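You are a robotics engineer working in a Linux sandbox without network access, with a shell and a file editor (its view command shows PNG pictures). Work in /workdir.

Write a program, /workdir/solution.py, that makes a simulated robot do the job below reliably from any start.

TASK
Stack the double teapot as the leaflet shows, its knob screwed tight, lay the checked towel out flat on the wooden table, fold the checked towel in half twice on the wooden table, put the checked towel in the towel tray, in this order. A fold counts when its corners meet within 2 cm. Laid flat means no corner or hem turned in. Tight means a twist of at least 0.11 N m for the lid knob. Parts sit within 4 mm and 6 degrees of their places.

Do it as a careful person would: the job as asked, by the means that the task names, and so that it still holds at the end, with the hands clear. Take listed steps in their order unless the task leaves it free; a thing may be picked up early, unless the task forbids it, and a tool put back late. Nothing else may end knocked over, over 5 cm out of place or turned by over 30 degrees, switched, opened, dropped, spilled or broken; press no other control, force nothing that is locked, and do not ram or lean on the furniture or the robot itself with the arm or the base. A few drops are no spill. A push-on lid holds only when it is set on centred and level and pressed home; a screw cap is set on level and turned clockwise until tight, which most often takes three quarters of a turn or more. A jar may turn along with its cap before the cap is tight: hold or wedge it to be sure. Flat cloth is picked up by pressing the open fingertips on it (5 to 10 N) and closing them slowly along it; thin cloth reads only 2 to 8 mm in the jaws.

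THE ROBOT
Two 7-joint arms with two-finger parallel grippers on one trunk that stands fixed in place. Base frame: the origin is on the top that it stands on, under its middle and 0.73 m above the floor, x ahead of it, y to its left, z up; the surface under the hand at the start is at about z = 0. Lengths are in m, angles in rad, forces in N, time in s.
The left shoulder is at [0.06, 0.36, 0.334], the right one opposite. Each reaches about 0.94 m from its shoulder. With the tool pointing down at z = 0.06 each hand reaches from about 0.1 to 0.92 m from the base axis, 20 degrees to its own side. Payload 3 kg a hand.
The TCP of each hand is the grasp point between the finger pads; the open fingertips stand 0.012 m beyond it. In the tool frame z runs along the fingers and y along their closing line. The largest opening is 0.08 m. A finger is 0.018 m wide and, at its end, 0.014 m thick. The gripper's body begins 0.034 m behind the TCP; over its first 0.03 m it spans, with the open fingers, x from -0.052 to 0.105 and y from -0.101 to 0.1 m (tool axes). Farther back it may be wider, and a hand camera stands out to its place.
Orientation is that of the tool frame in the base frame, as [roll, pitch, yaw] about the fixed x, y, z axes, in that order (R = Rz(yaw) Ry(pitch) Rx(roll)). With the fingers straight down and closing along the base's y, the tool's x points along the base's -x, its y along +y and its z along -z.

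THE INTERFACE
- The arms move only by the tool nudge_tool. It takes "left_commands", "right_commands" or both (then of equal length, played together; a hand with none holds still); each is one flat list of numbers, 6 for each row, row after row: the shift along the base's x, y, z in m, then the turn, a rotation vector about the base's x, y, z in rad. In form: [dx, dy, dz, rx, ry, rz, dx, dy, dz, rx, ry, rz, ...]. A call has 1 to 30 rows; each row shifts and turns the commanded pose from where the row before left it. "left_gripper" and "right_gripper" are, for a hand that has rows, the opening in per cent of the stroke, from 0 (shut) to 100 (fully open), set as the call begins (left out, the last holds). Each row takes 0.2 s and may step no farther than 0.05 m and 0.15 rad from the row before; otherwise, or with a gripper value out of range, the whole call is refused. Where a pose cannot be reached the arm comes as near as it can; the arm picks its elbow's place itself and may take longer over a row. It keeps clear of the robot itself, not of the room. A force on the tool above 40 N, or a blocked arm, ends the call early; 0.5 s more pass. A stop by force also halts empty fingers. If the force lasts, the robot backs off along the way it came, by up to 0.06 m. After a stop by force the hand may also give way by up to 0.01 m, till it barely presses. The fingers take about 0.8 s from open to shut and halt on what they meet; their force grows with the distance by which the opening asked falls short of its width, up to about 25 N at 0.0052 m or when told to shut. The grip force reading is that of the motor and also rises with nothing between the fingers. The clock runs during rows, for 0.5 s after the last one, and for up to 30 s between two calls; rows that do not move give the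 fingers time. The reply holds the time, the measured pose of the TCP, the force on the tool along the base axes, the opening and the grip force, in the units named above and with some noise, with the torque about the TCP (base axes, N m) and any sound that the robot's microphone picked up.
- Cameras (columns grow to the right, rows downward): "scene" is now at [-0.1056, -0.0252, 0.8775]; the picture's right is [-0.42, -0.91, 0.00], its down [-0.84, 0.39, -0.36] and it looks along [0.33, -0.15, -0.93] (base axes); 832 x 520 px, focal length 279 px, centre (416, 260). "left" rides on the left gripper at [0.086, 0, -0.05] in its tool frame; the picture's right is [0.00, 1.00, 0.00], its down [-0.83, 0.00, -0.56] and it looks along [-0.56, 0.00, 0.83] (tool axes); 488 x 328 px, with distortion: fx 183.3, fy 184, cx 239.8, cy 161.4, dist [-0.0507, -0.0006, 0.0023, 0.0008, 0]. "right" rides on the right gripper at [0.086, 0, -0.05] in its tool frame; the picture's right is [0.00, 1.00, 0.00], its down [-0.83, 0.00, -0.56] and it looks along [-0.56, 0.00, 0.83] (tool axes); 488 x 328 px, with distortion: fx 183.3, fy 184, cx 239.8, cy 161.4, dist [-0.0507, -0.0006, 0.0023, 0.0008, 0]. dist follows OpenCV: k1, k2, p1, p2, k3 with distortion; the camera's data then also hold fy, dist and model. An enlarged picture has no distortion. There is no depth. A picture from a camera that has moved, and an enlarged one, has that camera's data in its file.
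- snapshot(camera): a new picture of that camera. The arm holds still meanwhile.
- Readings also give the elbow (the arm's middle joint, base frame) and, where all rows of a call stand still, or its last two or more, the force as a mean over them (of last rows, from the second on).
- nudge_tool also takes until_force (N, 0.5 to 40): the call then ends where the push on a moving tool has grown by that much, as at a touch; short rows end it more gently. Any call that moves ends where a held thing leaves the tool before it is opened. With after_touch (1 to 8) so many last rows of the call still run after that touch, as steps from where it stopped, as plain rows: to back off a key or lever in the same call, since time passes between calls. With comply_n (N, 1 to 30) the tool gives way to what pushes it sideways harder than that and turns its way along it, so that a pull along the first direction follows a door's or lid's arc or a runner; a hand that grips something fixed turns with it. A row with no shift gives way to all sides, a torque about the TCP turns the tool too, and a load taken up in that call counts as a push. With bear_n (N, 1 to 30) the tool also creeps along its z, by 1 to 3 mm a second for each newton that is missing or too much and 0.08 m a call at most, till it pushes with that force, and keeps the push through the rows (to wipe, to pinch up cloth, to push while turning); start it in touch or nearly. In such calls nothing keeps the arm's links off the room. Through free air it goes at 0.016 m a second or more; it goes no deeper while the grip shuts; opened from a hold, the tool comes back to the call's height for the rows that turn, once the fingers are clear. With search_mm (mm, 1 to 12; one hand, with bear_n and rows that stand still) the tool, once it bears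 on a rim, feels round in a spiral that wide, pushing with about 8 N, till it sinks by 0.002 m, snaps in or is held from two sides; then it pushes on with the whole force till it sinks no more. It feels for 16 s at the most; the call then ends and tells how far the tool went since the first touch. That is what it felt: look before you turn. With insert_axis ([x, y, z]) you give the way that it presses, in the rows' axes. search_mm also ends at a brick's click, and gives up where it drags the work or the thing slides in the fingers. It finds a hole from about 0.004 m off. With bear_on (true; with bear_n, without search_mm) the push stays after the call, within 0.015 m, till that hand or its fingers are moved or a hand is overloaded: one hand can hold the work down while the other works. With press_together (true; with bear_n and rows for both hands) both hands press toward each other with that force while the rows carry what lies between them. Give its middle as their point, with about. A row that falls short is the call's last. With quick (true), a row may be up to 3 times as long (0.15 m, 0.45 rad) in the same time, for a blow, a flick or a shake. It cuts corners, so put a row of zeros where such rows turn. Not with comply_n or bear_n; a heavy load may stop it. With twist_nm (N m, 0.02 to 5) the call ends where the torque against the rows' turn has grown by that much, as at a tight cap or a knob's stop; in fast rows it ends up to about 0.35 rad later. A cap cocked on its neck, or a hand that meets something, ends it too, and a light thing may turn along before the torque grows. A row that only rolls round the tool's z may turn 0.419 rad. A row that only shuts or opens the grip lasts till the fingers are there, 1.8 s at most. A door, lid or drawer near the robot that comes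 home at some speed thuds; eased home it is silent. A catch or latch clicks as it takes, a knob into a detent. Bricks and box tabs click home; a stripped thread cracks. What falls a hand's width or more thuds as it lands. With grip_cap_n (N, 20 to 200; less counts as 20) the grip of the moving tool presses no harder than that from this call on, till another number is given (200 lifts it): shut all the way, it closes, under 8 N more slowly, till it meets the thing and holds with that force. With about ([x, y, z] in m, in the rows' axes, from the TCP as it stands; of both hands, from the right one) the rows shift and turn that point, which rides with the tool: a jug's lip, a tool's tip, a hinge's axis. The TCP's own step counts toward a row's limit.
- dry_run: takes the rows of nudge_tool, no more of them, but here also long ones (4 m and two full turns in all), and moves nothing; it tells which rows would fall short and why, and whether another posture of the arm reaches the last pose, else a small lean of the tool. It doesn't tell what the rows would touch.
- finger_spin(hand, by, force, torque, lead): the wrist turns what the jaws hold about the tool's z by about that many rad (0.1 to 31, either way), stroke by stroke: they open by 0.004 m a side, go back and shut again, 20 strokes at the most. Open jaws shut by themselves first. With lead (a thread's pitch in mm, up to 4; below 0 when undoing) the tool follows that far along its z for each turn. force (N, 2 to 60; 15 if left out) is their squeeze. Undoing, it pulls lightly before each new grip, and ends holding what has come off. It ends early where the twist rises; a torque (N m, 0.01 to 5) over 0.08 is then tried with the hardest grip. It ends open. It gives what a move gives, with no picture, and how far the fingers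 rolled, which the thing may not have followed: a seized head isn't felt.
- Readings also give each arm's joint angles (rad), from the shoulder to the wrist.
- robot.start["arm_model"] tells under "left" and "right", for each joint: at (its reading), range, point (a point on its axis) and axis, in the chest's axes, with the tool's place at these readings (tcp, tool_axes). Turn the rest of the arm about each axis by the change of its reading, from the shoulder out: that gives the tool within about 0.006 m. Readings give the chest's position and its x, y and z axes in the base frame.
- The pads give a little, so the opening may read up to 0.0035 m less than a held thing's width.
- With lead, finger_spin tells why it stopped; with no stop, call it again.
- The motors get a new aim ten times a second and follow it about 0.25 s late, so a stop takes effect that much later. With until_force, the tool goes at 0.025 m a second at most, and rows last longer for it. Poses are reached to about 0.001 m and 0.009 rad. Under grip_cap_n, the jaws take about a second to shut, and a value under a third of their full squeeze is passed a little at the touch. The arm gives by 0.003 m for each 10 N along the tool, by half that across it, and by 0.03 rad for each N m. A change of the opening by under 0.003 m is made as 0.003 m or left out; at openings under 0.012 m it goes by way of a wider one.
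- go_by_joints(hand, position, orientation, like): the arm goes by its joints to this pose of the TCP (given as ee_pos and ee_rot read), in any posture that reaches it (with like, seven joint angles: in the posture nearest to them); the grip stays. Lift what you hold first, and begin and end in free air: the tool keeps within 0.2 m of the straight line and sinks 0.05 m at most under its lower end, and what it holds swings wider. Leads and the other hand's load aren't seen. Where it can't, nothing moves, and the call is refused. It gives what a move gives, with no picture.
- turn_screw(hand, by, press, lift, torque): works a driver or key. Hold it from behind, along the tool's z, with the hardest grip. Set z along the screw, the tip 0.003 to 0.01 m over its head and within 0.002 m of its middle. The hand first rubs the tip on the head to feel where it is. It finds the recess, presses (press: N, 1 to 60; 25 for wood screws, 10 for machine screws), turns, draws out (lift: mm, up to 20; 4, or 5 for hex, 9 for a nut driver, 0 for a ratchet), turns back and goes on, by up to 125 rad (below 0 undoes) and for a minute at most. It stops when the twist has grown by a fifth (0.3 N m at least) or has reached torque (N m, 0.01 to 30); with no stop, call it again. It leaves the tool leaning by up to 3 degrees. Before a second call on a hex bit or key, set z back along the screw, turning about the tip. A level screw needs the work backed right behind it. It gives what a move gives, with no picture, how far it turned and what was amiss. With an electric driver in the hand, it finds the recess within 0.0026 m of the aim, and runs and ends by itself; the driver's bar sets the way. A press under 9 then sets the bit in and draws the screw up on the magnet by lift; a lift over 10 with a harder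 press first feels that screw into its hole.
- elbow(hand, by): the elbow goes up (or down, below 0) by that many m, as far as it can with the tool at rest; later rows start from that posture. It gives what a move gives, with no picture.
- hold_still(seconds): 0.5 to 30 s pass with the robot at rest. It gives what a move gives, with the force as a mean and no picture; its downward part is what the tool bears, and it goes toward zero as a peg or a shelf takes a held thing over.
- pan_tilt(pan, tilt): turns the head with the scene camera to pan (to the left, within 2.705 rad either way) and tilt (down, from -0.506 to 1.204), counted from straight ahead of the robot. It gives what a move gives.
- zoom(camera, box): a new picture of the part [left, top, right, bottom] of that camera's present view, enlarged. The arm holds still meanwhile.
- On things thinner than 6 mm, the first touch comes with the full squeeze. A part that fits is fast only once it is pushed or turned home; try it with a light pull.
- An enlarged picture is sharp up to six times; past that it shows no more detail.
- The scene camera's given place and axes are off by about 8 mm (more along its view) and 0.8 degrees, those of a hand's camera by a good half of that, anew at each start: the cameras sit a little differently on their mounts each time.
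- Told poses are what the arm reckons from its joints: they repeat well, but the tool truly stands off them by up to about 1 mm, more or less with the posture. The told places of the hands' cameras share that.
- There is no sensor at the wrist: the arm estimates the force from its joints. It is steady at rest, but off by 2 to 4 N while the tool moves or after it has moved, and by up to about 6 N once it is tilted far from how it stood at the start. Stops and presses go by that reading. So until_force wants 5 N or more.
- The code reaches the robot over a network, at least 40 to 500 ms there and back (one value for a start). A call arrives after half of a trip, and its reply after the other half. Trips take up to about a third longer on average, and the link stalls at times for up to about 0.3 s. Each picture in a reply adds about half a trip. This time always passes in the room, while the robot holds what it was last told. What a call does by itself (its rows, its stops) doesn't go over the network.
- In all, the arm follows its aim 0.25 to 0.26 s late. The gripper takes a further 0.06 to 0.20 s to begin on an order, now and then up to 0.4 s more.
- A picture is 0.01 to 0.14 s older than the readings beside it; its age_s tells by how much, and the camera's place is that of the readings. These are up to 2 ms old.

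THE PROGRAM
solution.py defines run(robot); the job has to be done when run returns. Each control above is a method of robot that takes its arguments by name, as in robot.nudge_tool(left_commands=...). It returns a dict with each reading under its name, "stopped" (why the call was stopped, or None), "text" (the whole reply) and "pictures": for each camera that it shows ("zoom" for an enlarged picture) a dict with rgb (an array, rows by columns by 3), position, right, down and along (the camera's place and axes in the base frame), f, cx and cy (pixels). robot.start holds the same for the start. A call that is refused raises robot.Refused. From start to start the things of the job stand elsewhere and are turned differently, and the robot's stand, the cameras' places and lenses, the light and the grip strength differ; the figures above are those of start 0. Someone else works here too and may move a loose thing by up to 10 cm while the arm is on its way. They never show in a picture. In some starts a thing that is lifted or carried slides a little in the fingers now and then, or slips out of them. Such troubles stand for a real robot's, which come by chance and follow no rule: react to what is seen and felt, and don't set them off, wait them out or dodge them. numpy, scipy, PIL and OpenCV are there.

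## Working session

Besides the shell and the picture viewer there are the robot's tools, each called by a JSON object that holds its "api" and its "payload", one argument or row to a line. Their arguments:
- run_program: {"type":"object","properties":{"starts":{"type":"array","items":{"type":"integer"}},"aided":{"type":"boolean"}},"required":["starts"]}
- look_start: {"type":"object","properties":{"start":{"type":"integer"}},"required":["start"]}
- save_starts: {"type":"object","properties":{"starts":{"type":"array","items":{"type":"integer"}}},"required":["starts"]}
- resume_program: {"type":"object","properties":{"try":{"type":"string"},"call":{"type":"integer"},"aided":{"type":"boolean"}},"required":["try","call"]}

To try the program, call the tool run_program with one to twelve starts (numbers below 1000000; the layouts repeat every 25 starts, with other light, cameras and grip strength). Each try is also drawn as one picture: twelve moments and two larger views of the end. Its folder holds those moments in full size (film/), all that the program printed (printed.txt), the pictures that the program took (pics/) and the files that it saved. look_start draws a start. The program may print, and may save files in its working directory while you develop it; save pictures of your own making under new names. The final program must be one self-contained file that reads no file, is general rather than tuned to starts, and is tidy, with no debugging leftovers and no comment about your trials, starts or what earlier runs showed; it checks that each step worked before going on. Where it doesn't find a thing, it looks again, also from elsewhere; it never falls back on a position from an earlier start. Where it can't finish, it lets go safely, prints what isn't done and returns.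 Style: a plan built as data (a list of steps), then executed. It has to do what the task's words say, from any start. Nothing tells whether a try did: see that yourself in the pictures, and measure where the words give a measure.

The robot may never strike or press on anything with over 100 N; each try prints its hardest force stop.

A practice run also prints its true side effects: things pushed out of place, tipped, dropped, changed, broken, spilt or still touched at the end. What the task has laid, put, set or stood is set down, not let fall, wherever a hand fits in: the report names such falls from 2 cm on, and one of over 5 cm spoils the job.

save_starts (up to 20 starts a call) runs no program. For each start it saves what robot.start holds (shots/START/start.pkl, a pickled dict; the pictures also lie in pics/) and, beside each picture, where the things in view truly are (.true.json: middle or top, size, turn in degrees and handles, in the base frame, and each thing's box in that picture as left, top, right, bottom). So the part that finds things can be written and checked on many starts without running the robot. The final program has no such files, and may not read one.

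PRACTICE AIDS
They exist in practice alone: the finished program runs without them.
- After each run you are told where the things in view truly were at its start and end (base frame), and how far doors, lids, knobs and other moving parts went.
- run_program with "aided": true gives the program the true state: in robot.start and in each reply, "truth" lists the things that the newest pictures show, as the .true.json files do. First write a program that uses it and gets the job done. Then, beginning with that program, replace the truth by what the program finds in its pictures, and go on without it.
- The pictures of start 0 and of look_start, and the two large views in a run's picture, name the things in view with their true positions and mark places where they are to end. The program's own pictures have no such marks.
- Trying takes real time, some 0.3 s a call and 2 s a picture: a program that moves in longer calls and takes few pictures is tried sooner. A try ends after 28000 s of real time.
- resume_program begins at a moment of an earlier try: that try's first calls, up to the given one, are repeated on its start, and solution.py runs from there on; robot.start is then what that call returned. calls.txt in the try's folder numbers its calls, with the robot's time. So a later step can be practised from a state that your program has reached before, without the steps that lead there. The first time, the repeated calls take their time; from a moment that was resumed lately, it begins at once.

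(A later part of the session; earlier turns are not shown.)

```bash
cd /workdir && cat src/c_view.py src/f_table.py src/g_scene.py src/h_survey.py src/k_outline.py src/z_plan.py
```

```text
# ---------------------------------------------------------------- cameras

HAND_CAMERA = Pose(np.array([0.086, 0.0, -0.05]), np.array([[0, -0.8275, -0.5615], [1, 0, 0], [0, -0.5615, 0.8275]]))
DIRECTIONS = 8


def hand_pixels(tool, points):
    """Where points fall in the plain picture of a hand camera."""
    local = carry(inverse(compose(tool, HAND_CAMERA)), points)
    xy = local[:, :2] / np.maximum(local[:, 2:], 1e-3)
    return 183.6 * xy * (1 - 0.05 * np.minimum((xy ** 2).sum(1, keepdims=True), 3)) + [240, 162]


def sample(image, pixels, outside=0.0):
    """Interpolated values of an image at an array of pixel positions."""
    flat = pixels.reshape(-1, 2)
    padded = np.zeros(((len(flat) // 512 + 1) * 512, 2), np.float32)
    padded[:len(flat)] = np.clip(flat, -9, 9999)
    values = cv2.remap(image, padded.reshape(-1, 512, 2), None, cv2.INTER_LINEAR, borderValue=(outside,) * 4)
    return values.reshape((-1,) + image.shape[2:])[:len(flat)].reshape(pixels.shape[:-1] + image.shape[2:])


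def disc(radius):
    return cv2.getStructuringElement(cv2.MORPH_ELLIPSE, (2 * int(radius) + 1,) * 2)


def hues(rgb):
    """Red and blue against green, as logarithms."""
    log = np.log(cv2.GaussianBlur(np.asarray(rgb, np.float32), (0, 0), 0.7) + 2)
    return log[..., ::2] - log[..., 1:2]


def wood_hue(rgb):
    """The hue of the table in this light: the commonest warm one."""
    values = hues(rgb).reshape(-1, 2)
    wood = np.array([0.24, -0.4])
    for reach in (0.25, 0.15, 0.08, 0.08):
        wood = np.median(np.vstack([values[norm(values - wood) < reach], wood]), axis=0)
    return wood


def colour_classes(rgb, wood):
    red, blue = np.moveaxis(hues(rgb) - wood, -1, 0)
    cool = blue > 0.16 - 0.15 * np.clip(red, -0.4, 0)
    grey = cool & (red > -0.42) & (red < 0.05)
    wooden = ~cool & (blue > -0.5) & (red > -0.2) & (red < 0.4)
    level = rgb.mean(2) / np.median(rgb.mean(2)[wooden] if wooden.any() else rgb)
    reddish = (red > 0.2) & (blue > 0.15)
    white = np.median(blue[reddish]) if reddish.sum() > 30 else 0.37
    cloth = (blue > 0.6 * white) & (blue < white + 0.1 + 0.2 * np.maximum(red, 0)) & (red > -0.5 * white - 0.09) & (level > 0.2)
    classes = dict(wood=wooden, cool=cool, grey=grey, dark=grey & (level < 0.85), light=grey & (level > 0.6), blue=cool & (red < -0.42),
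                   yellow=(blue <= -0.5) & (red < 0.18), cloth=cloth, check=cloth & (blue > 0.8 * white) & (red > 0.13 - 0.5 * white))
    return {name: mask.astype(np.float32) for name, mask in classes.items()}


class View:
    """An enlarged picture with its camera, corrected by the measured error of the camera's mount."""

    def __init__(self, picture, mount, wood):
        self.told = Pose(np.array(picture["position"]), Rotation.from_matrix(
            np.column_stack([picture[key] for key in ("right", "down", "along")])).as_matrix())
        self.f, self.centre = picture["f"], np.array([picture["cx"], picture["cy"]]) - 0.5
        self.rgb = cv2.GaussianBlur(np.asarray(picture["rgb"], np.float32), (0, 0), 0.9)
        self.clear = np.zeros(self.rgb.shape[:2], np.float32)
        self.clear[3:-3, 3:-3] = 1
        level = cv2.GaussianBlur(self.rgb.mean(2), (0, 0), 3)[..., None] + 0.2 * np.median(self.rgb) + 3
        self.slopes = [cv2.Sobel(self.rgb, -1, *order, scale=0.125) / level for order in ((1, 0), (0, 1))]
        self.colours, self.spreads = colour_classes(self.rgb, wood), {}
        self.remount(mount)

    def remount(self, mount):
        self.camera = compose(self.told, Pose(mount[:3], turn(mount[3:])))
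        return self

    def project(self, points):
        local = (points - self.camera.p) @ self.camera.R
        return self.f * local[..., :2] / np.maximum(local[..., 2:], 1e-3) + self.centre

    def scale(self, point):
        """Pixels to the metre at a point."""
        return self.f / max((point - self.camera.p) @ self.camera.R[:, 2], 1e-3)

    def on_plane(self, pixels, z):
        rays = np.concatenate([(pixels - self.centre) / self.f, np.ones(pixels.shape[:-1] + (1,))], -1) @ self.camera.R.T
        return self.camera.p + rays * (z - self.camera.p[2]) / np.minimum(rays[..., 2:], -1e-3)

    def sees(self, points):
        return sample(self.clear, self.project(points)) > 0.5

    def hide(self, points, margin=2):
        """Leaves out the part of the picture that a convex body covers."""
        hull = cv2.convexHull(np.clip(self.project(points), -9999, 9999).round().astype(np.int32))
        cv2.fillConvexPoly(self.clear, hull, 0)
        cv2.polylines(self.clear, [hull], True, 0, 2 * margin)

    def paint(self, colour, points):
        """At which of the points a colour shows."""
        return sample(self.colours[colour] * self.clear, self.project(points)) > 0.5

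    def edge(self, dx, dy, normals):
        """From 0 to 1: how clearly slopes make an edge across the normals."""
        across = ((dx * normals[..., :1] + dy * normals[..., 1:]) ** 2).mean(-1)
        total = (dx ** 2 + dy ** 2).mean(-1) + 1e-9
        return (across / total) ** 4 * across / (across + 0.035 ** 2), np.sqrt(across)

    def spread(self, reach):
        """For each direction, the clearest edge within reach of each pixel."""
        if reach not in self.spreads:
            normals = heading(np.arange(DIRECTIONS) * np.pi / DIRECTIONS)[:, :2].astype(np.float32)
            self.spreads[reach] = np.array([cv2.dilate(self.edge(*self.slopes, n)[0], disc(reach)) for n in normals])
        return self.spreads[reach]

    def match(self, pixels, normals, reach):
        """For points of a contour: the edge that each belongs to, and how clear that is."""
        steps = np.linspace(-reach - 1, reach + 1, 2 * int(reach + 1) * 2 + 1)
        probes = pixels[:, None] + steps[:, None] * normals[:, None]
        clarity, height = self.edge(*(sample(s, probes) for s in self.slopes), normals[:, None])
        before, here, after = height[:, :-2], height[:, 1:-1], height[:, 2:]
        merit = clarity[:, 1:-1] * np.sqrt(here) * ((here >= before) & (here > after)) / (1 + 2 * (steps[1:-1] / reach) ** 2)
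        best = np.arange(len(pixels)), merit.argmax(1)
        fine = 0.5 * (before - after)[best] / np.minimum((before + after - 2 * here)[best], -1e-9)
        offset = steps[1:-1][best[1]] + np.clip(fine, -0.5, 0.5) * (steps[1] - steps[0])
        return pixels + offset[:, None] * normals, clarity[:, 1:-1][best] * (merit[best] > 0)


def hand_boxes(gap):
    """The hand as boxes (low and high corners) in the tool's frame; the fingers come first."""
    fingers = [((-wide, gap / 2, back), (wide, gap / 2 + thick, front))
               for wide, thick, back, front in ((0.009, 0.016, -0.01, 0.012), (0.011, 0.027, -0.034, -0.01))]
    fingers += [((low[0], -high[1], low[2]), (high[0], -low[1], high[2])) for low, high in fingers]
    return np.array(fingers + [((-0.027, -0.101, -0.11), (0.027, 0.101, -0.034)), ((-0.052, -0.02, -0.11), (0, 0.02, -0.034)),
                               ((0, -0.025, -0.11), (0.112, 0.025, -0.034)), ((-0.046, -0.046, -0.2), (0.046, 0.046, -0.11))])


def box(low, high):
    return np.array(list(itertools.product(*zip(low, high))))


def look(arm, points=None):
    """An enlarged picture of the points, or of all in sight, by the arm's camera."""
    pixels = np.array([[0, 0], [488, 328]]) if points is None else np.clip(hand_pixels(arm.pose, points), 0, [488, 328])
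    middle, size = (pixels.min(0) + pixels.max(0)) / 2, np.ptp(pixels, axis=0)
    half = np.array([244, 164]) * np.clip(max(size / [488, 328]), 1 / 6, 1)
    middle = np.clip(middle, half, [488, 328] - half)
    frame = [int(round(v)) for v in np.r_[middle - half, middle + half]]
    picture = arm.rig.call("zoom", camera=arm.name, box=frame)["pictures"]["zoom"]
    if arm.wood is None:
        arm.wood = wood_hue(picture["rgb"])
    view = View(picture, arm.mount, arm.wood)
    for low, high in hand_boxes(arm.gap)[:4]:
        view.hide(carry(arm.pose, box(low, high)), 4)
    return view


# ---------------------------------------------------------------- the table

CELL = 0.005
GRID = np.stack(np.meshgrid(np.arange(-0.15, 1.15, CELL), np.arange(-1.1, 0.6, CELL), [0.0]), -1)[:, :, 0]


def painted(views, colour, points=GRID):
    return np.any([view.paint(colour, points) for view in views], axis=0)


def largest(mask):
    _, labels, stats, _ = cv2.connectedComponentsWithStats(mask.astype(np.uint8))
    return labels == 1 + stats[1:, cv2.CC_STAT_AREA].argmax() if len(stats) > 1 else mask


def grown(mask, cells):
    """The mask grown by that many cells, or shrunk if they are below 0."""
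    return (cv2.dilate if cells > 0 else cv2.erode)(mask.astype(np.uint8), disc(abs(cells))) > 0


def filled(mask):
    return cv2.fillConvexPoly(np.zeros(mask.shape, np.uint8), cv2.convexHull(cv2.findNonZero(mask.astype(np.uint8))), 1) > 0


class Table:
    """Its top as far as it was seen, with the directions out (to the front edge) and along (to the right)."""

    def __init__(self, views):
        self.bare = largest(grown(grown(painted(views, "wood"), -1), 1))
        if self.bare.sum() * CELL ** 2 < 0.1:
            raise Trouble("the table is not in view")
        self.top = filled(self.bare)
        rim = GRID[self.bare & grown(~self.bare & painted(views, "cool") & ~grown(self.top, -5), 2)]
        angles = rad(np.arange(-20, 66, 0.5))
        depths = rim @ heading(angles).T
        limits = np.percentile(depths, 95, axis=0)
        index = np.exp(-np.abs(depths - limits) / 0.012).sum(0).argmax()
        self.facing, self.edge = angles[index], np.median(depths[depths[:, index] > limits[index] - 0.025, index]) - CELL / 2
        self.out, self.along = heading(self.facing), heading(self.facing - np.pi / 2)

    def spots(self, middle, reach, every=1):
        points = GRID[::every, ::every][grown(self.top, 2)[::every, ::every]]
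        return points[norm((points - middle)[:, :2]) < reach]


def find_tray(views):
    """The tray's pose, with y along its length, or None unless all of it is in view."""
    points = GRID[largest(grown(grown(painted(views, "yellow", GRID + UP * TRAY_TOP), -1), 1))]
    if len(points) < 100:
        return None
    middle, size, angle = cv2.minAreaRect(points[:, :2].astype(np.float32))
    if np.abs(np.sort(size) - 2 * TRAY_HALF).max() > 0.025:
        return None
    return Pose(at_height(middle, 0), turned(rad(angle) + (size[0] > size[1]) * np.pi / 2))


# ---------------------------------------------------------------- what stands where, and ways round it

def box_distance(points, low, high):
    beyond = np.maximum(low - points, points - high)
    return norm(np.maximum(beyond, 0)) + np.minimum(beyond.max(-1), 0)


def segment_distance(points, a, b):
    share = np.clip((points - a) @ (b - a) / ((b - a) @ (b - a) + 1e-12), 0, 1)
    return norm(points - a - share[:, None] * (b - a))


def within_reach(arm, pose):
    """The pose, drawn toward the shoulder or pushed from it till the arm reaches it."""
    for _ in range(40):
        span = arm.joints(pose)[2]
        if 0.23 < span < 0.708:
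            break
        pose = shifted(pose, 0.008 * np.sign(0.5 - span) * heading(arm.azimuth(pose.p)))
    return pose


class Scene:
    """The robot and all that it knows of the table."""

    def __init__(self, robot):
        self.rig = Rig(robot)
        self.left, self.right = self.rig.left, self.rig.right
        self.table = self.board = self.leaflet = self.tray = None
        self.things, self.stacked = {}, [KETTLE]

    def obstacles(self, things=None, without=()):
        """Points on all that stands on the table."""
        things = self.things if things is None else things
        solids = [(pose, kind.solid) for kind, pose in things.items() if kind not in without]
        solids += [(self.leaflet, LEAFLET_SOLID), (self.tray, TRAY_RIM)]
        return np.vstack([-UP] + [carry(pose, points) for pose, points in solids if pose is not None])

    def off_board(self, points):
        """How far points are outside the board's outline."""
        if self.board is None:
            return np.ones(points.shape[:-1])
        return box_distance(carry(inverse(self.board), points)[..., :2], -BOARD_HALF, BOARD_HALF)

    def headroom(self, tool, gap):
        """How far the fingers, and the rest of the hand, are above table and board."""
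        corners = carry(tool, np.array([box(*corner) for corner in hand_boxes(gap)]))
        heights = (corners[..., 2] - BOARD_TOP * (self.off_board(corners) < 0.003)).min(1)
        return heights[:4].min(), heights[4:].min()

    def room(self, arm, tool, gap, points):
        """The least distance from the hand and the arm to the points."""
        elbow, wrist, _ = arm.joints(tool)
        knuckle = tool.p - WRIST_BACK * tool.R[:, 2]
        links = min(segment_distance(points, a, b).min() - radius
                    for a, b, radius in ((knuckle, wrist, 0.065), (wrist, elbow, 0.07), (elbow, arm.shoulder, 0.08)))
        local = carry(inverse(tool), points[norm(points - tool.p) < 0.25])
        hand = box_distance(local[:, None], *hand_boxes(gap).transpose(1, 0, 2)).min(initial=0.1)
        return min(links, hand, wrist[2] - 0.08, self.headroom(tool, gap)[1])

    def travel(self, arm, goal, **options):
        """Moves the arm to the goal by the lowest way that is clear, also for what it holds."""
        points, gap = self.obstacles(), max(arm.gap, options.get("gap", 0))
        tree, ways = cKDTree(points), []

        def room(tool):
            held = 1.0 if arm.load is None else tree.query(carry(compose(tool, arm.load.pose), arm.load.kind.solid))[0].min()
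            return min(held, self.room(arm, tool, gap, points))

        start = arm.pose
        ends = [(end.p, 0.7 * room(end) - 0.001) for end in (start, goal)]
        for height in (0, 0.12, 0.17, 0.22, 0.27, 0.32, 0.38):
            stops = [within_reach(arm, Pose(at_height(end.p, height), end.R)) for end in (start, goal) if height > end.p[2] + 0.01] + [goal]
            poses = [arm.leg(a, b)(u) for a, b in zip([start] + stops, stops)
                     for u in np.linspace(0, 1, 3 + int(norm(b.p - a.p) / 0.02 + abs(arm.roll(b) - arm.roll(a)) / 0.2))]
            slack = min(room(pose) - min([0.02] + [least + 0.15 * norm(pose.p - p) for p, least in ends]) for pose in poses)
            ways.append((slack, stops))
            if slack >= 0:
                break
        slack, stops = best(ways)[0]
        if slack < -0.012:
            raise Trouble("no clear way for the %s arm" % arm.name)
        arm.go(*stops, **options)


# ---------------------------------------------------------------- looking for the things

PARTS = [TEAPOT, LID, STRAINER, KNOB, COLLAR]
SURE = 0.33
PARKED = Pose(np.array([0.46, 0.36, 0.38]), tool_rot(np.pi))
# Poses from which the kettle's rim shows how the camera sits: yaw from the arm's direction, height, shift in the tool's x and y.
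RIM_VIEWS = [(225, 0.29, -0.06, 0), (320, 0.21, -0.02, 0.03), (225, 0.17, 0, -0.02), (115, 0.21, -0.01, 0.03)]


def overhead(scene, point, height=0.44):
    """A pose of the right hand from which its camera looks nearly straight down on the point."""
    out = scene.table.out
    return within_reach(scene.right, Pose(at_height(point - 0.03 * out, height), tool_rot(scene.table.facing + np.pi, unit(-UP - 0.2 * out))))


def look_at_patch(scene, middle, along=0.185, out=0.125):
    return look(scene.right, at_height(middle, 0) + box([-along, -out, 0], [along, out, 0]) @ [scene.table.along, scene.table.out, UP])


def hide_thing(views, kind, pose):
    for view, hull in itertools.product(views, kind.hulls):
        view.hide(carry(pose, hull))


def spot_kettle(scene):
    """A wide view of the table, and about where the kettle is in it."""
    arm = scene.right
    for azimuth in rad([15, -15, 45]):
        lookout = Pose(at_height(arm.shoulder + 0.5 * heading(azimuth), 0.47), tool_rot(azimuth + rad(190), unit(-UP - 0.2 * heading(azimuth))))
        scene.rig.follow({hand: [within_reach(hand, Pose(at_height(hand.pose.p, max(hand.pose.p[2], 0.38)), hand.pose.R)), goal]
                          for hand, goal in ((arm, lookout), (scene.left, PARKED))}, gap=STROKE)
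        view = look(arm)
        scene.table = Table([view])
        spots = candidates(KETTLE, [view], scene.table.spots(arm.shoulder, 0.9, 2), 1)
        if spots:
            return view, spots[0]
    raise Trouble("the kettle is not in view")


def calibrate(scene):
    """Measures the kettle's place and the error of the camera's mount from views of the kettle's rim."""
    arm, kettle, rim = scene.right, scene.things[KETTLE], KETTLE.edges[:2]
    views, poses = [], []
    for yaw, height, x, y in RIM_VIEWS:
        R = tool_rot(arm.azimuth(kettle.p) + rad(yaw))
        scene.travel(arm, within_reach(arm, Pose(at_height(kettle.p, height) + R @ [x, y, 0], R)))
        views.append(look(arm, ball(kettle.p + UP * KETTLE.height, 0.062)))
        poses.append(fit(KETTLE, [shifted(kettle, UP * z) for z in (-0.008, 0, 0.008)], views[-1:], 0.016, 0.003, LEVEL)[1])

    def errors(x, found, size):
        pose = shifted(kettle, np.r_[x[6:], 0])
        return np.concatenate([robust_misfit(pose, view.remount(x[:6]), f, size) for view, f in zip(views, found)] + [x[:3] / 0.004, x[3:6] / 0.008])

    x = np.r_[arm.mount, 0, 0]
    for size in (3.0, 0.8, 0.6):
        found = [matches(rim, pose, view, 0.0008) for pose, view in zip(poses, views)]
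        x = least_squares(errors, x, args=(found, size), x_scale=0.001).x
        errors(x, found, size)
        poses = [shifted(kettle, np.r_[x[6:], 0])] * len(views)
    if min(quality(rim, poses[0], [view]) for view in views) < 0.45:
        raise Trouble("the views of the kettle do not agree")
    arm.mount, scene.things[KETTLE] = x[:6], poses[0]


def survey(scene):
    """Finds the table's edge, the board, the leaflet, the tray, the kettle and the loose parts."""
    arm = scene.right
    scene.things.clear()
    wide, spot = spot_kettle(scene)
    out, along = scene.table.out, scene.table.along
    middle = spot + 0.05 * along + 0.07 * out
    arm.go(overhead(scene, middle))
    whole = look_at_patch(scene, middle, 0.4, 0.26)
    tiles = [look_at_patch(scene, middle + 0.17 * i * along + 0.11 * j * out) for i in (-1, 1) for j in (-1, 1)]
    found = detect(KETTLE, [whole], scene.table.spots(middle, 0.4))
    if not found or found[0][0] < SURE:
        raise Trouble("the kettle is not in view")
    kettle = found[0][1]
    scene.things[KETTLE] = Pose(at_height(kettle.p + UP * 0.1 @ kettle.R.T, BOARD_TOP), np.eye(3))
    spots = scene.table.spots(kettle.p, 0.55, 2)
    score, leaflet = find_leaflet([wide, whole], spots[(spots - kettle.p) @ out < -0.08], scene.table.facing)
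    scene.leaflet = leaflet if score > 0.7 else None
    calibrate(scene)
    for view in [wide, whole] + tiles:
        view.remount(arm.mount)
    scene.table, scene.tray = Table([wide, whole]), find_tray([wide])
    scene.board = find_board([whole], scene.things[KETTLE], scene.table.facing)
    scene.things[KETTLE] = with_limbs(KETTLE, scene.things[KETTLE], tiles)[1]
    hide_thing(tiles, KETTLE, scene.things[KETTLE])
    for kind in PARTS:
        found = detect(kind, tiles, scene.table.spots(middle, 0.5))
        if found and found[0][0] > 0.4:
            scene.things[kind] = with_limbs(kind, found[0][1], tiles)[1] if kind.limbs else found[0][1]
            hide_thing(tiles, kind, scene.things[kind])
    for kind in PARTS:
        if kind not in scene.things:
            seek(scene, kind, middle, tiles)


def close_views(scene, kind, pose):
    """Two pictures of a thing from close by, taken where nothing hides it."""
    arm, middle = scene.right, carry(pose, kind.centre)
    points, options = scene.obstacles(without=[kind]), []
    above = points[points[:, 2] > middle[2]].tolist() + [-UP]
    for yaw, rise in itertools.product(rad(np.arange(0, 360, 20)), (0.1, 0.15)):
        R = tool_rot(yaw)
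        pair = [within_reach(arm, Pose(middle + R @ [-0.02, side, -rise - kind.height / 2], R)) for side in (-0.045, 0.045)]
        if not all(arm.reaches(tool) and hand_pixels(tool, middle[None])[0, 1] < 195 for tool in pair):
            continue
        room = min(scene.room(arm, tool, STROKE, points) for tool in pair)
        sight = min(segment_distance(np.array(above), middle, carry(tool, HAND_CAMERA.p)).min() for tool in pair) - kind.radius
        if room > 0.012:
            options.append((60 * min(sight, 0.005) - 0.3 * abs(arm.roll(pair[0]) - arm.roll(arm.pose)) - 6 * rise, pair))
    if not options:
        raise Trouble("no place from which to look at the " + kind.name)
    views = []
    for tool in sorted(best(options)[0][1], key=lambda tool: norm(tool.p - arm.pose.p)):
        scene.travel(arm, tool, gap=STROKE)
        views.append(look(arm, ball(middle, norm(kind.solid - kind.centre).max() + 0.015)))
    return views


def inspect(scene, kind, pose):
    """Measures a thing that should be near the pose; tells whether it is there."""
    views = close_views(scene, kind, pose)
    middle = carry(pose, kind.centre)
    guesses = [kind.resting(middle, axis) for axis in kind.axes]
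    if middle[2] > 0.09:
        guesses = [shifted(guess, middle - carry(guess, kind.centre)) for guess in guesses]
    score, pose = fit(kind, guesses, views, 0.012, thorough=True)
    if score > SURE:
        scene.things[kind] = with_limbs(kind, pose, views)[1] if kind.limbs else pose
    else:
        scene.things.pop(kind, None)
    return score > SURE


def seek(scene, kind, near, views=()):
    """Looks for a loose part, first near a point and then from other places over the table."""
    scene.things.pop(kind, None)
    out, along, kettle = scene.table.out, scene.table.along, scene.things[KETTLE].p
    places = [near, near + 0.12 * along] + [kettle + a * along + b * out for a, b in ((0.2, 0.12), (-0.15, 0.12), (0.2, -0.1), (-0.15, -0.1), (-0.45, 0))]
    for place in [None] * bool(views) + places:
        if place is not None:
            scene.travel(scene.right, overhead(scene, place, 0.36), gap=STROKE)
            views = [look_at_patch(scene, place, 0.21, 0.15)]
            for other, pose in scene.things.items():
                hide_thing(views, other, pose)
        for score, pose in detect(kind, views, scene.table.spots(near, 0.9))[:2]:
            if score > 0.15 and inspect(scene, kind, pose):
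                return
    raise Trouble("the %s is nowhere to be seen" % kind.name)


def locate(scene, kind):
    """The pose of a loose part as it is now."""
    last = scene.things.get(kind)
    if last is None or not inspect(scene, kind, last):
        seek(scene, kind, (last or scene.things[KETTLE]).p)
    return scene.things[kind]


# ---------------------------------------------------------------- seeing the towel

Corner = namedtuple("Corner", "p legs angle")


class Outline:
    """The towel's border on the table, anticlockwise in steps of 2 mm, as far as a view shows it."""

    def __init__(self, view, middle, reach, cell=0.002):
        axis = np.arange(-reach, reach, cell)
        points = at_height(middle, 0.003) + np.stack(np.meshgrid(axis, axis, [0.0]), -1)[:, :, 0]
        checks = grown(view.paint("check", points), -0.002 / cell)
        mask = view.paint("cloth", points) & grown(checks, 0.03 / cell)
        mask = largest(grown(grown(grown(mask, -0.002 / cell), 0.005 / cell), -0.003 / cell))
        self.area, self.whole = mask.sum() * cell ** 2, False
        if self.area < 0.001:
            raise Trouble("the towel is not in view")
        border = max(cv2.findContours(mask.astype(np.uint8), cv2.RETR_EXTERNAL, cv2.CHAIN_APPROX_NONE)[0], key=len)[::-1, 0]
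        self.area = cv2.contourArea(border) * cell ** 2
        line = gaussian_filter1d(points[border[:, 1], border[:, 0]] * [1, 1, 0], 0.002 / cell, axis=0, mode="wrap")
        run = np.r_[0, np.cumsum(norm(np.diff(line, axis=0)))]
        picks = np.searchsorted(run, np.arange(0, run[-1], 0.002))
        clear = grown(np.pad(view.sees(points)[1:-1, 1:-1], 1), -0.005 / cell)
        self.points, self.seen = line[picks], clear[border[picks, 1], border[picks, 0]]
        self.whole, self.middle = self.seen.all(), self.points.mean(0)

    def corners(self, leg=0.036):
        """Where the border turns sharply outward."""
        count, found = int(leg / 0.002), []
        ahead, behind = (unit(np.roll(self.points, -side * count, 0) - self.points) for side in (1, -1))
        angles = np.arctan2(np.cross(ahead, behind)[:, 2], (ahead * behind).sum(1)) % (2 * np.pi)
        for index in np.flatnonzero((angles == minimum_filter1d(angles, count, mode="wrap")) & (angles < rad(135))):
            arms = [(index + side * np.arange(3, count)) % len(self.points) for side in (1, -1)]
            if self.seen[np.ravel(arms)].mean() > 0.6 and self.seen[index]:
                found.append(Corner(self.points[index], (ahead[index], behind[index]), angles[index]))
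        return found

    def farthest(self, direction):
        points = self.points[self.seen]
        return points[(points @ direction).argmax()]

    def quadrangle(self, along):
        """The four corners, anticlockwise from the one that lies back along the direction and to its right."""
        angle = rad(cv2.minAreaRect(self.points[:, :2].astype(np.float32))[2])
        angle = bearing(along) + wrap(4 * (angle - bearing(along))) / 4
        return np.array([self.farthest(heading(angle + rad(45 + 90 * i))) for i in (2, 3, 0, 1)])


def corner_below(arm, expected, outward):
    """The corner of the towel that points outward near the expected place, as the arm's own camera sees it."""
    view = look(arm, at_height(expected, 0) + box([-0.045, -0.045, 0], [0.045, 0.045, 0]))
    return Outline(view, expected, 0.06, 0.001).farthest(outward)


# ---------------------------------------------------------------- the plan

Step = namedtuple("Step", "name action arguments tries")
PLAN = [
    Step("find the things", survey, (), 3),
    Step("move parts that would be hard to reach", clear_the_way, (), 4),
    Step("set the teapot on the kettle", stack, (TEAPOT,), 5),
    Step("put the strainer in the teapot", stack, (STRAINER,), 5),
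    Step("put the lid on the strainer", stack, (LID,), 5),
    Step("put the collar on the stud", stack, (COLLAR,), 5),
    Step("put the knob on the stud", stack, (KNOB,), 5),
    Step("screw the knob tight", screw_knob, (), 2),
]


def back_off(scene):
    """Draws the hands up from whatever went wrong; empty fingers open first."""
    for arm in (scene.right, scene.left):
        if arm.pose.p[2] < 0.3:
            if not holds(arm):
                arm.set_gap(min(arm.gap + 0.015, STROKE))
            arm.go(within_reach(arm, shifted(arm.pose, -0.04 * arm.pose.R[:, 2])), speed=0.1)


def let_go(scene):
    """Sets down what is still held."""
    if holds(scene.right):
        kind = scene.right.load.kind
        set_down(scene, [goal for place in free_places(scene, kind, scene.things) for goal in spun(place)])


def succeeds(scene, name, action, *arguments):
    try:
        action(scene, *arguments)
    except (Trouble, scene.rig.robot.Refused) as trouble:
        print("%s: %s" % (name, trouble))
        return False
    return True


def carry_out(scene, step):
    for _ in range(step.tries):
        if succeeds(scene, step.name, step.action, *step.arguments):
            return True
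        succeeds(scene, "back off", back_off)
    return False


def run(robot):
    scene = Scene(robot)
    for index, step in enumerate(PLAN):
        if not carry_out(scene, step):
            succeeds(scene, "let go", let_go)
            print("Not done: " + "; ".join(later.name for later in PLAN[index:]))
            return
    print("The job is done.")
```

```bash
cd /workdir; cat dev/x_z.py dev/x_p.py; cat dev/mont.py
```

```text
def truth(): return np.array(_TR['checked towel']['own_corners'])
class _Tb: pass
def see(mid,tag=''):
    X.sc.table=_Tb(); X.sc.table.out,X.sc.table.along,X.sc.table.facing=X.S,X.T,X.f
    X.rig.follow({X.L:[within_reach(X.L,Pose(at_height(X.L.pose.p,0.3),X.L.pose.R)),PARKED],X.R:[within_reach(X.R,Pose(at_height(X.R.pose.p,0.3),X.R.pose.R)),overhead(X.sc,mid,0.36)]},gap=0.08)
    o=Outline(look_at_patch(X.sc,mid,0.22,0.2),mid,0.3); Q=o.quadrangle(X.T); t=_TR['checked towel']
    log(tag,ts(truth()),'open',t['lies_open'],'top',t['top_z'],'c%d'%_N[0],'| seen',ts(Q[:,:3]),'%.4f'%o.area); return Q
def take_edge(A,B,n,w=0.05,L=0.04,ins=(0.016,0.016),lean=0,top=0.02,**k):
    e=flat(B-A); G={}
    def goal(c,sg,i,z): return Pose(at_height(c+n*(L-w/2)+sg*e*i,z),tool_rot(bearing(-sg*e),unit(-UP+np.tan(rad(lean))*sg*e)))
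    spec=((X.L,A,1,ins[0]),(X.R,B,-1,ins[1]))
    X.rig.follow({a:[within_reach(a,Pose(at_height(a.pose.p,max(a.pose.p[2],0.2)),a.pose.R)),within_reach(a,goal(c,sg,i,0.2)),goal(c,sg,i,0.06)] for a,c,sg,i in spec},gap=w)
    for a,c,sg,i in spec:
        p=corner_below(a,c,-n-sg*e); G[a]=[goal(p,sg,i,0.035)]; log('   corner',ts(p),ts(p-c))
    X.rig.follow(G); nip([X.L,X.R],w,top=top,**k)
def zfold(bar,y,free_at,hang,half,late=0.015,ahead=0.035,zend=0.045,lean=-10,tag='z',ins=(0.016,0.016),shove=0.01,drag=0.0,skew=0):
    sg=np.sign(np.cross(heading(bar.at[3]),y)[2]); yaw=bar.at[3]; free_at=at_height(free_at,0); e=heading(yaw)
    bar.to(free_at+y*(0.01+drag)+UP*(hang+0.02),speed=0.1); tw(tag+' hang',bar.at[:3]-UP*hang/2)
    if drag: bar.to(free_at-y*0.05+UP*(hang-0.05),speed=0.08)
    bar.to(free_at-y*(half+late)+UP*(hang-half-late),speed=0.10)
    bar.to(free_at-y*(ahead+0.04)+UP*(zend+0.03)+e*skew,lean=0.5*lean*sg,speed=0.08)
    want=[corner_below(a,a.pose.p+y*(ahead+0.04)-s*e*i,y-s*e) for a,s,i in zip(bar.arms,(1,-1),ins)]; log('   lower',ts(want),'true',ts(truth()))
    R=bar.pose(np.r_[0,0,0,yaw,rad(lean)*sg]).R; span=norm(bar.arms[1].pose.p-bar.arms[0].pose.p)
    P={a:at_height(c-y*ahead+s*e*i,zend) for a,c,s,i in zip(bar.arms,want,(1,-1),ins)}
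    log('   span',int(1000*span),int(1000*norm(P[bar.arms[0]]-P[bar.arms[1]])))
    X.rig.follow({a:[Pose(P[a],R@bar.loc[a].R)] for a in bar.arms},speed=0.06); hz(X.L); log('   at',ts(truth())); hands('  ')
    X.rig.play({a:[np.r_[y*shove,0,0,0]]*2+[np.zeros(6)] for a in bar.arms},gap=0.07)
    drop(bar.arms,0.07); hz(X.L); return see(free_at-y*half/2,tag)
def zfold1(Q,**k):
    take_edge(Q[3],Q[2],flat(Q[0]+Q[1]-Q[2]-Q[3])); bar=Bar([X.L,X.R],slack=0.002); t=X.t=min((X.t0+X.t1)/2+0.02,X.t1-0.17)-0.018
    bar.to(X.T*t+X.S*(X.edge-0.12)+UP*0.25,bearing(X.T))
    Q=zfold(bar,X.S,X.T*t+X.S*(X.edge-0.045),0.375,0.2,tag='f1',skew=0.018,**k); C=truth(); log('ERR1',[ts(C[i]-C[j]) for i,j in ((0,1),(3,2))]); return Q
def zfold2(Q,w=0.05,L=0.04,ins=(0.016,0.016),press=0.001,**k):
    take_edge(Q[3],Q[0],flat(Q[1]+Q[2]-Q[0]-Q[3]),w=w,L=L,ins=ins,lean=12,top=0.022,press=press); bar=Bar([X.L,X.R]); s=bar.at[:3]@X.S
    bar.to(bar.at[:3]+X.T*0.05+UP*0.15,bearing(-X.S))
    Q=zfold(bar,-X.T,X.T*(X.t-0.08)+X.S*(s-0.03),0.275,0.15,tag='f2',ins=ins,**k); log('ERR2',spread(truth())); return Q
def sweep_fold1(Q,late=0.0,zend=0.035,ahead=(0.034,0.022),ins=(0.016,0.016),lean=-10):
    take_edge(Q[3],Q[2],flat(Q[0]+Q[1]-Q[2]-Q[3])); bar=Bar([X.L,X.R],slack=0.002); t=X.t=min((X.t0+X.t1)/2,X.t1-0.23)-0.018; y=X.S; e=X.T; yaw=bearing(e)
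    P=lambda s,z,dt=0:e*(t+dt)+y*(X.edge+s)+UP*z
    bar.to(P(-0.1,0.3),yaw); bar.to(P(0.04,0.40)); bar.to(P(0.04,0.33)); bar.to(P(-0.16,0.33),speed=0.1); log('   swept',ts(tw('sw')[1:3]))
    bar.to(P(-0.06-0.2-late,0.17-late),speed=0.1)
    bar.to(P(-0.06-0.075,zend+0.035,0.018),lean=0.5*lean,speed=0.08)
    want=[corner_below(a,a.pose.p+y*0.075-s*e*i,y-s*e) for a,s,i in zip(bar.arms,(1,-1),ins)]; log('   lower',ts(want),'true',ts(truth()[1:3]))
    R=bar.pose(np.r_[0,0,0,yaw,rad(lean)]).R
    P={a:at_height(c-y*h+s*e*i,zend) for a,c,s,i,h in zip(bar.arms,want,(1,-1),ins,ahead)}
    X.rig.follow({a:[Pose(P[a],R@bar.loc[a].R)] for a in bar.arms},speed=0.06)
    X.rig.play({a:[np.r_[y*0.01,0,0,0]]*2+[np.zeros(6)] for a in bar.arms},gap=0.07)
    drop(bar.arms,0.07); Q=see((want[0]+want[1])/2-y*0.1,'f1'); C=truth(); log('ERR1',[ts(C[i]-C[j]) for i,j in ((0,1),(3,2))]); return Q
def scoop(spec,w=0.05,out=0.01,ins=0.016,tilt=0,press=0.001,steps=1,walk=0,tilt2=None,top=0.024):
    """spec: {arm:(corner, inward n, along-edge inward e)}; walk=1: inner finger stays, -1: outer stays"""
    def goal(c,n,e,z,w=w,tilt=tilt): return Pose(at_height(c+n*(w/2-out)+e*ins,z),tool_rot(bearing(-e),unit(-UP+n*np.tan(rad(tilt)))))
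    X.rig.follow({a:[within_reach(a,Pose(at_height(a.pose.p,max(a.pose.p[2],0.2)),a.pose.R)),within_reach(a,goal(*s,0.2)),goal(*s,0.06)] for a,s in spec.items()},gap=w)
    C={a:corner_below(a,c,-n-e) for a,(c,n,e) in spec.items()}; arms=list(spec)
    X.rig.follow({a:[goal(C[a],n,e,0.035)] for a,(c,n,e) in spec.items()})
    for a in arms:
        for f in (5,6,7):
            safely(a.nudge,UP*(0.007-a.pose.p[2]),int((a.pose.p[2]-0.007)/0.003)+1,until_force=f)
            if a.pose.p[2]<top-0.002: break
    zs=[a.pose.p[2] for a in arms]; safely(X.rig.play,{a:[np.r_[-UP*press,0,0,0]]+[np.zeros(6)]*2 for a in arms}); F=[a.reading('wrist_force')[2] for a in arms]; G=[]
    for k in range(1,steps+1):
        d=0 if tilt2 is None else rad(tilt2-tilt)/steps
        safely(X.rig.play,{a:[np.r_[n*walk*w/2/steps-UP*d*(w*(1-k/steps))/2*0,np.cross(-UP,n)*d]] for a,(c,n,e) in spec.items()},gap=w*(1-k/steps)); G.append([round(float(a.reading('wrist_force')[2])) for a in arms])
    safely(X.rig.play,{a:[np.zeros(6)] for a in arms},gap=0)
    X.rig.follow({a:[shifted(a.pose,UP*0.05+spec[a][1]*0.02)] for a in arms},speed=0.08)
    for a in arms: hz(a)
    T=truth()
    for i,a in enumerate(arms):
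        c,n,e=spec[a]; near=np.argsort(norm((T-a.pose.p)[:,:2]))[:2]; near=sorted(near,key=lambda j:j in (1,2))
        log('  SCOOP',a.name[0],'z%.1f F%.1f'%(1000*zs[i],F[i]),[g[i] for g in G],'gap %.1f'%(1000*a.gap),*['c%d'%j+_mm((T[j]-a.pose.p)@np.array([n,e,UP]).T) for j in near])
def trial(**k):
    C=truth(); A,B=(C[0]+C[1])/2,(C[2]+C[3])/2; n=flat(B-A); e=np.cross(n,UP); log('trial',k)
    scoop({X.L:(A,n,e),X.R:(B,-n,e)},**k)
def woods(robot):
    X.R.wood=wood_hue(X.rig.call('snapshot',camera='right')['pictures']['right']['rgb']); X.L.wood=wood_hue(X.rig.call('snapshot',camera='left')['pictures']['left']['rgb'])
import sys,cv2,numpy as np,glob,os
# usage: mont.py out cols scale files...
out,cols,sc=sys.argv[1],int(sys.argv[2]),float(sys.argv[3]); fs=sys.argv[4:]
ims=[]
for f in fs:
    im=cv2.imread(f); im=cv2.resize(im,(int(488*sc),int(328*sc)),interpolation=cv2.INTER_CUBIC if sc*488>im.shape[1] else cv2.INTER_AREA)
    g=os.environ.get('G')
    if g: im=(255*(im/255.)**float(g)).astype(np.uint8)
    cv2.putText(im,os.path.basename(f)[:-4],(3,14),0,0.45,(0,255,0),1); ims.append(im)
while len(ims)%cols: ims.append(np.zeros_like(ims[0]))
cv2.imwrite(out,np.vstack([np.hstack(ims[i:i+cols]) for i in range(0,len(ims),cols)]))
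```

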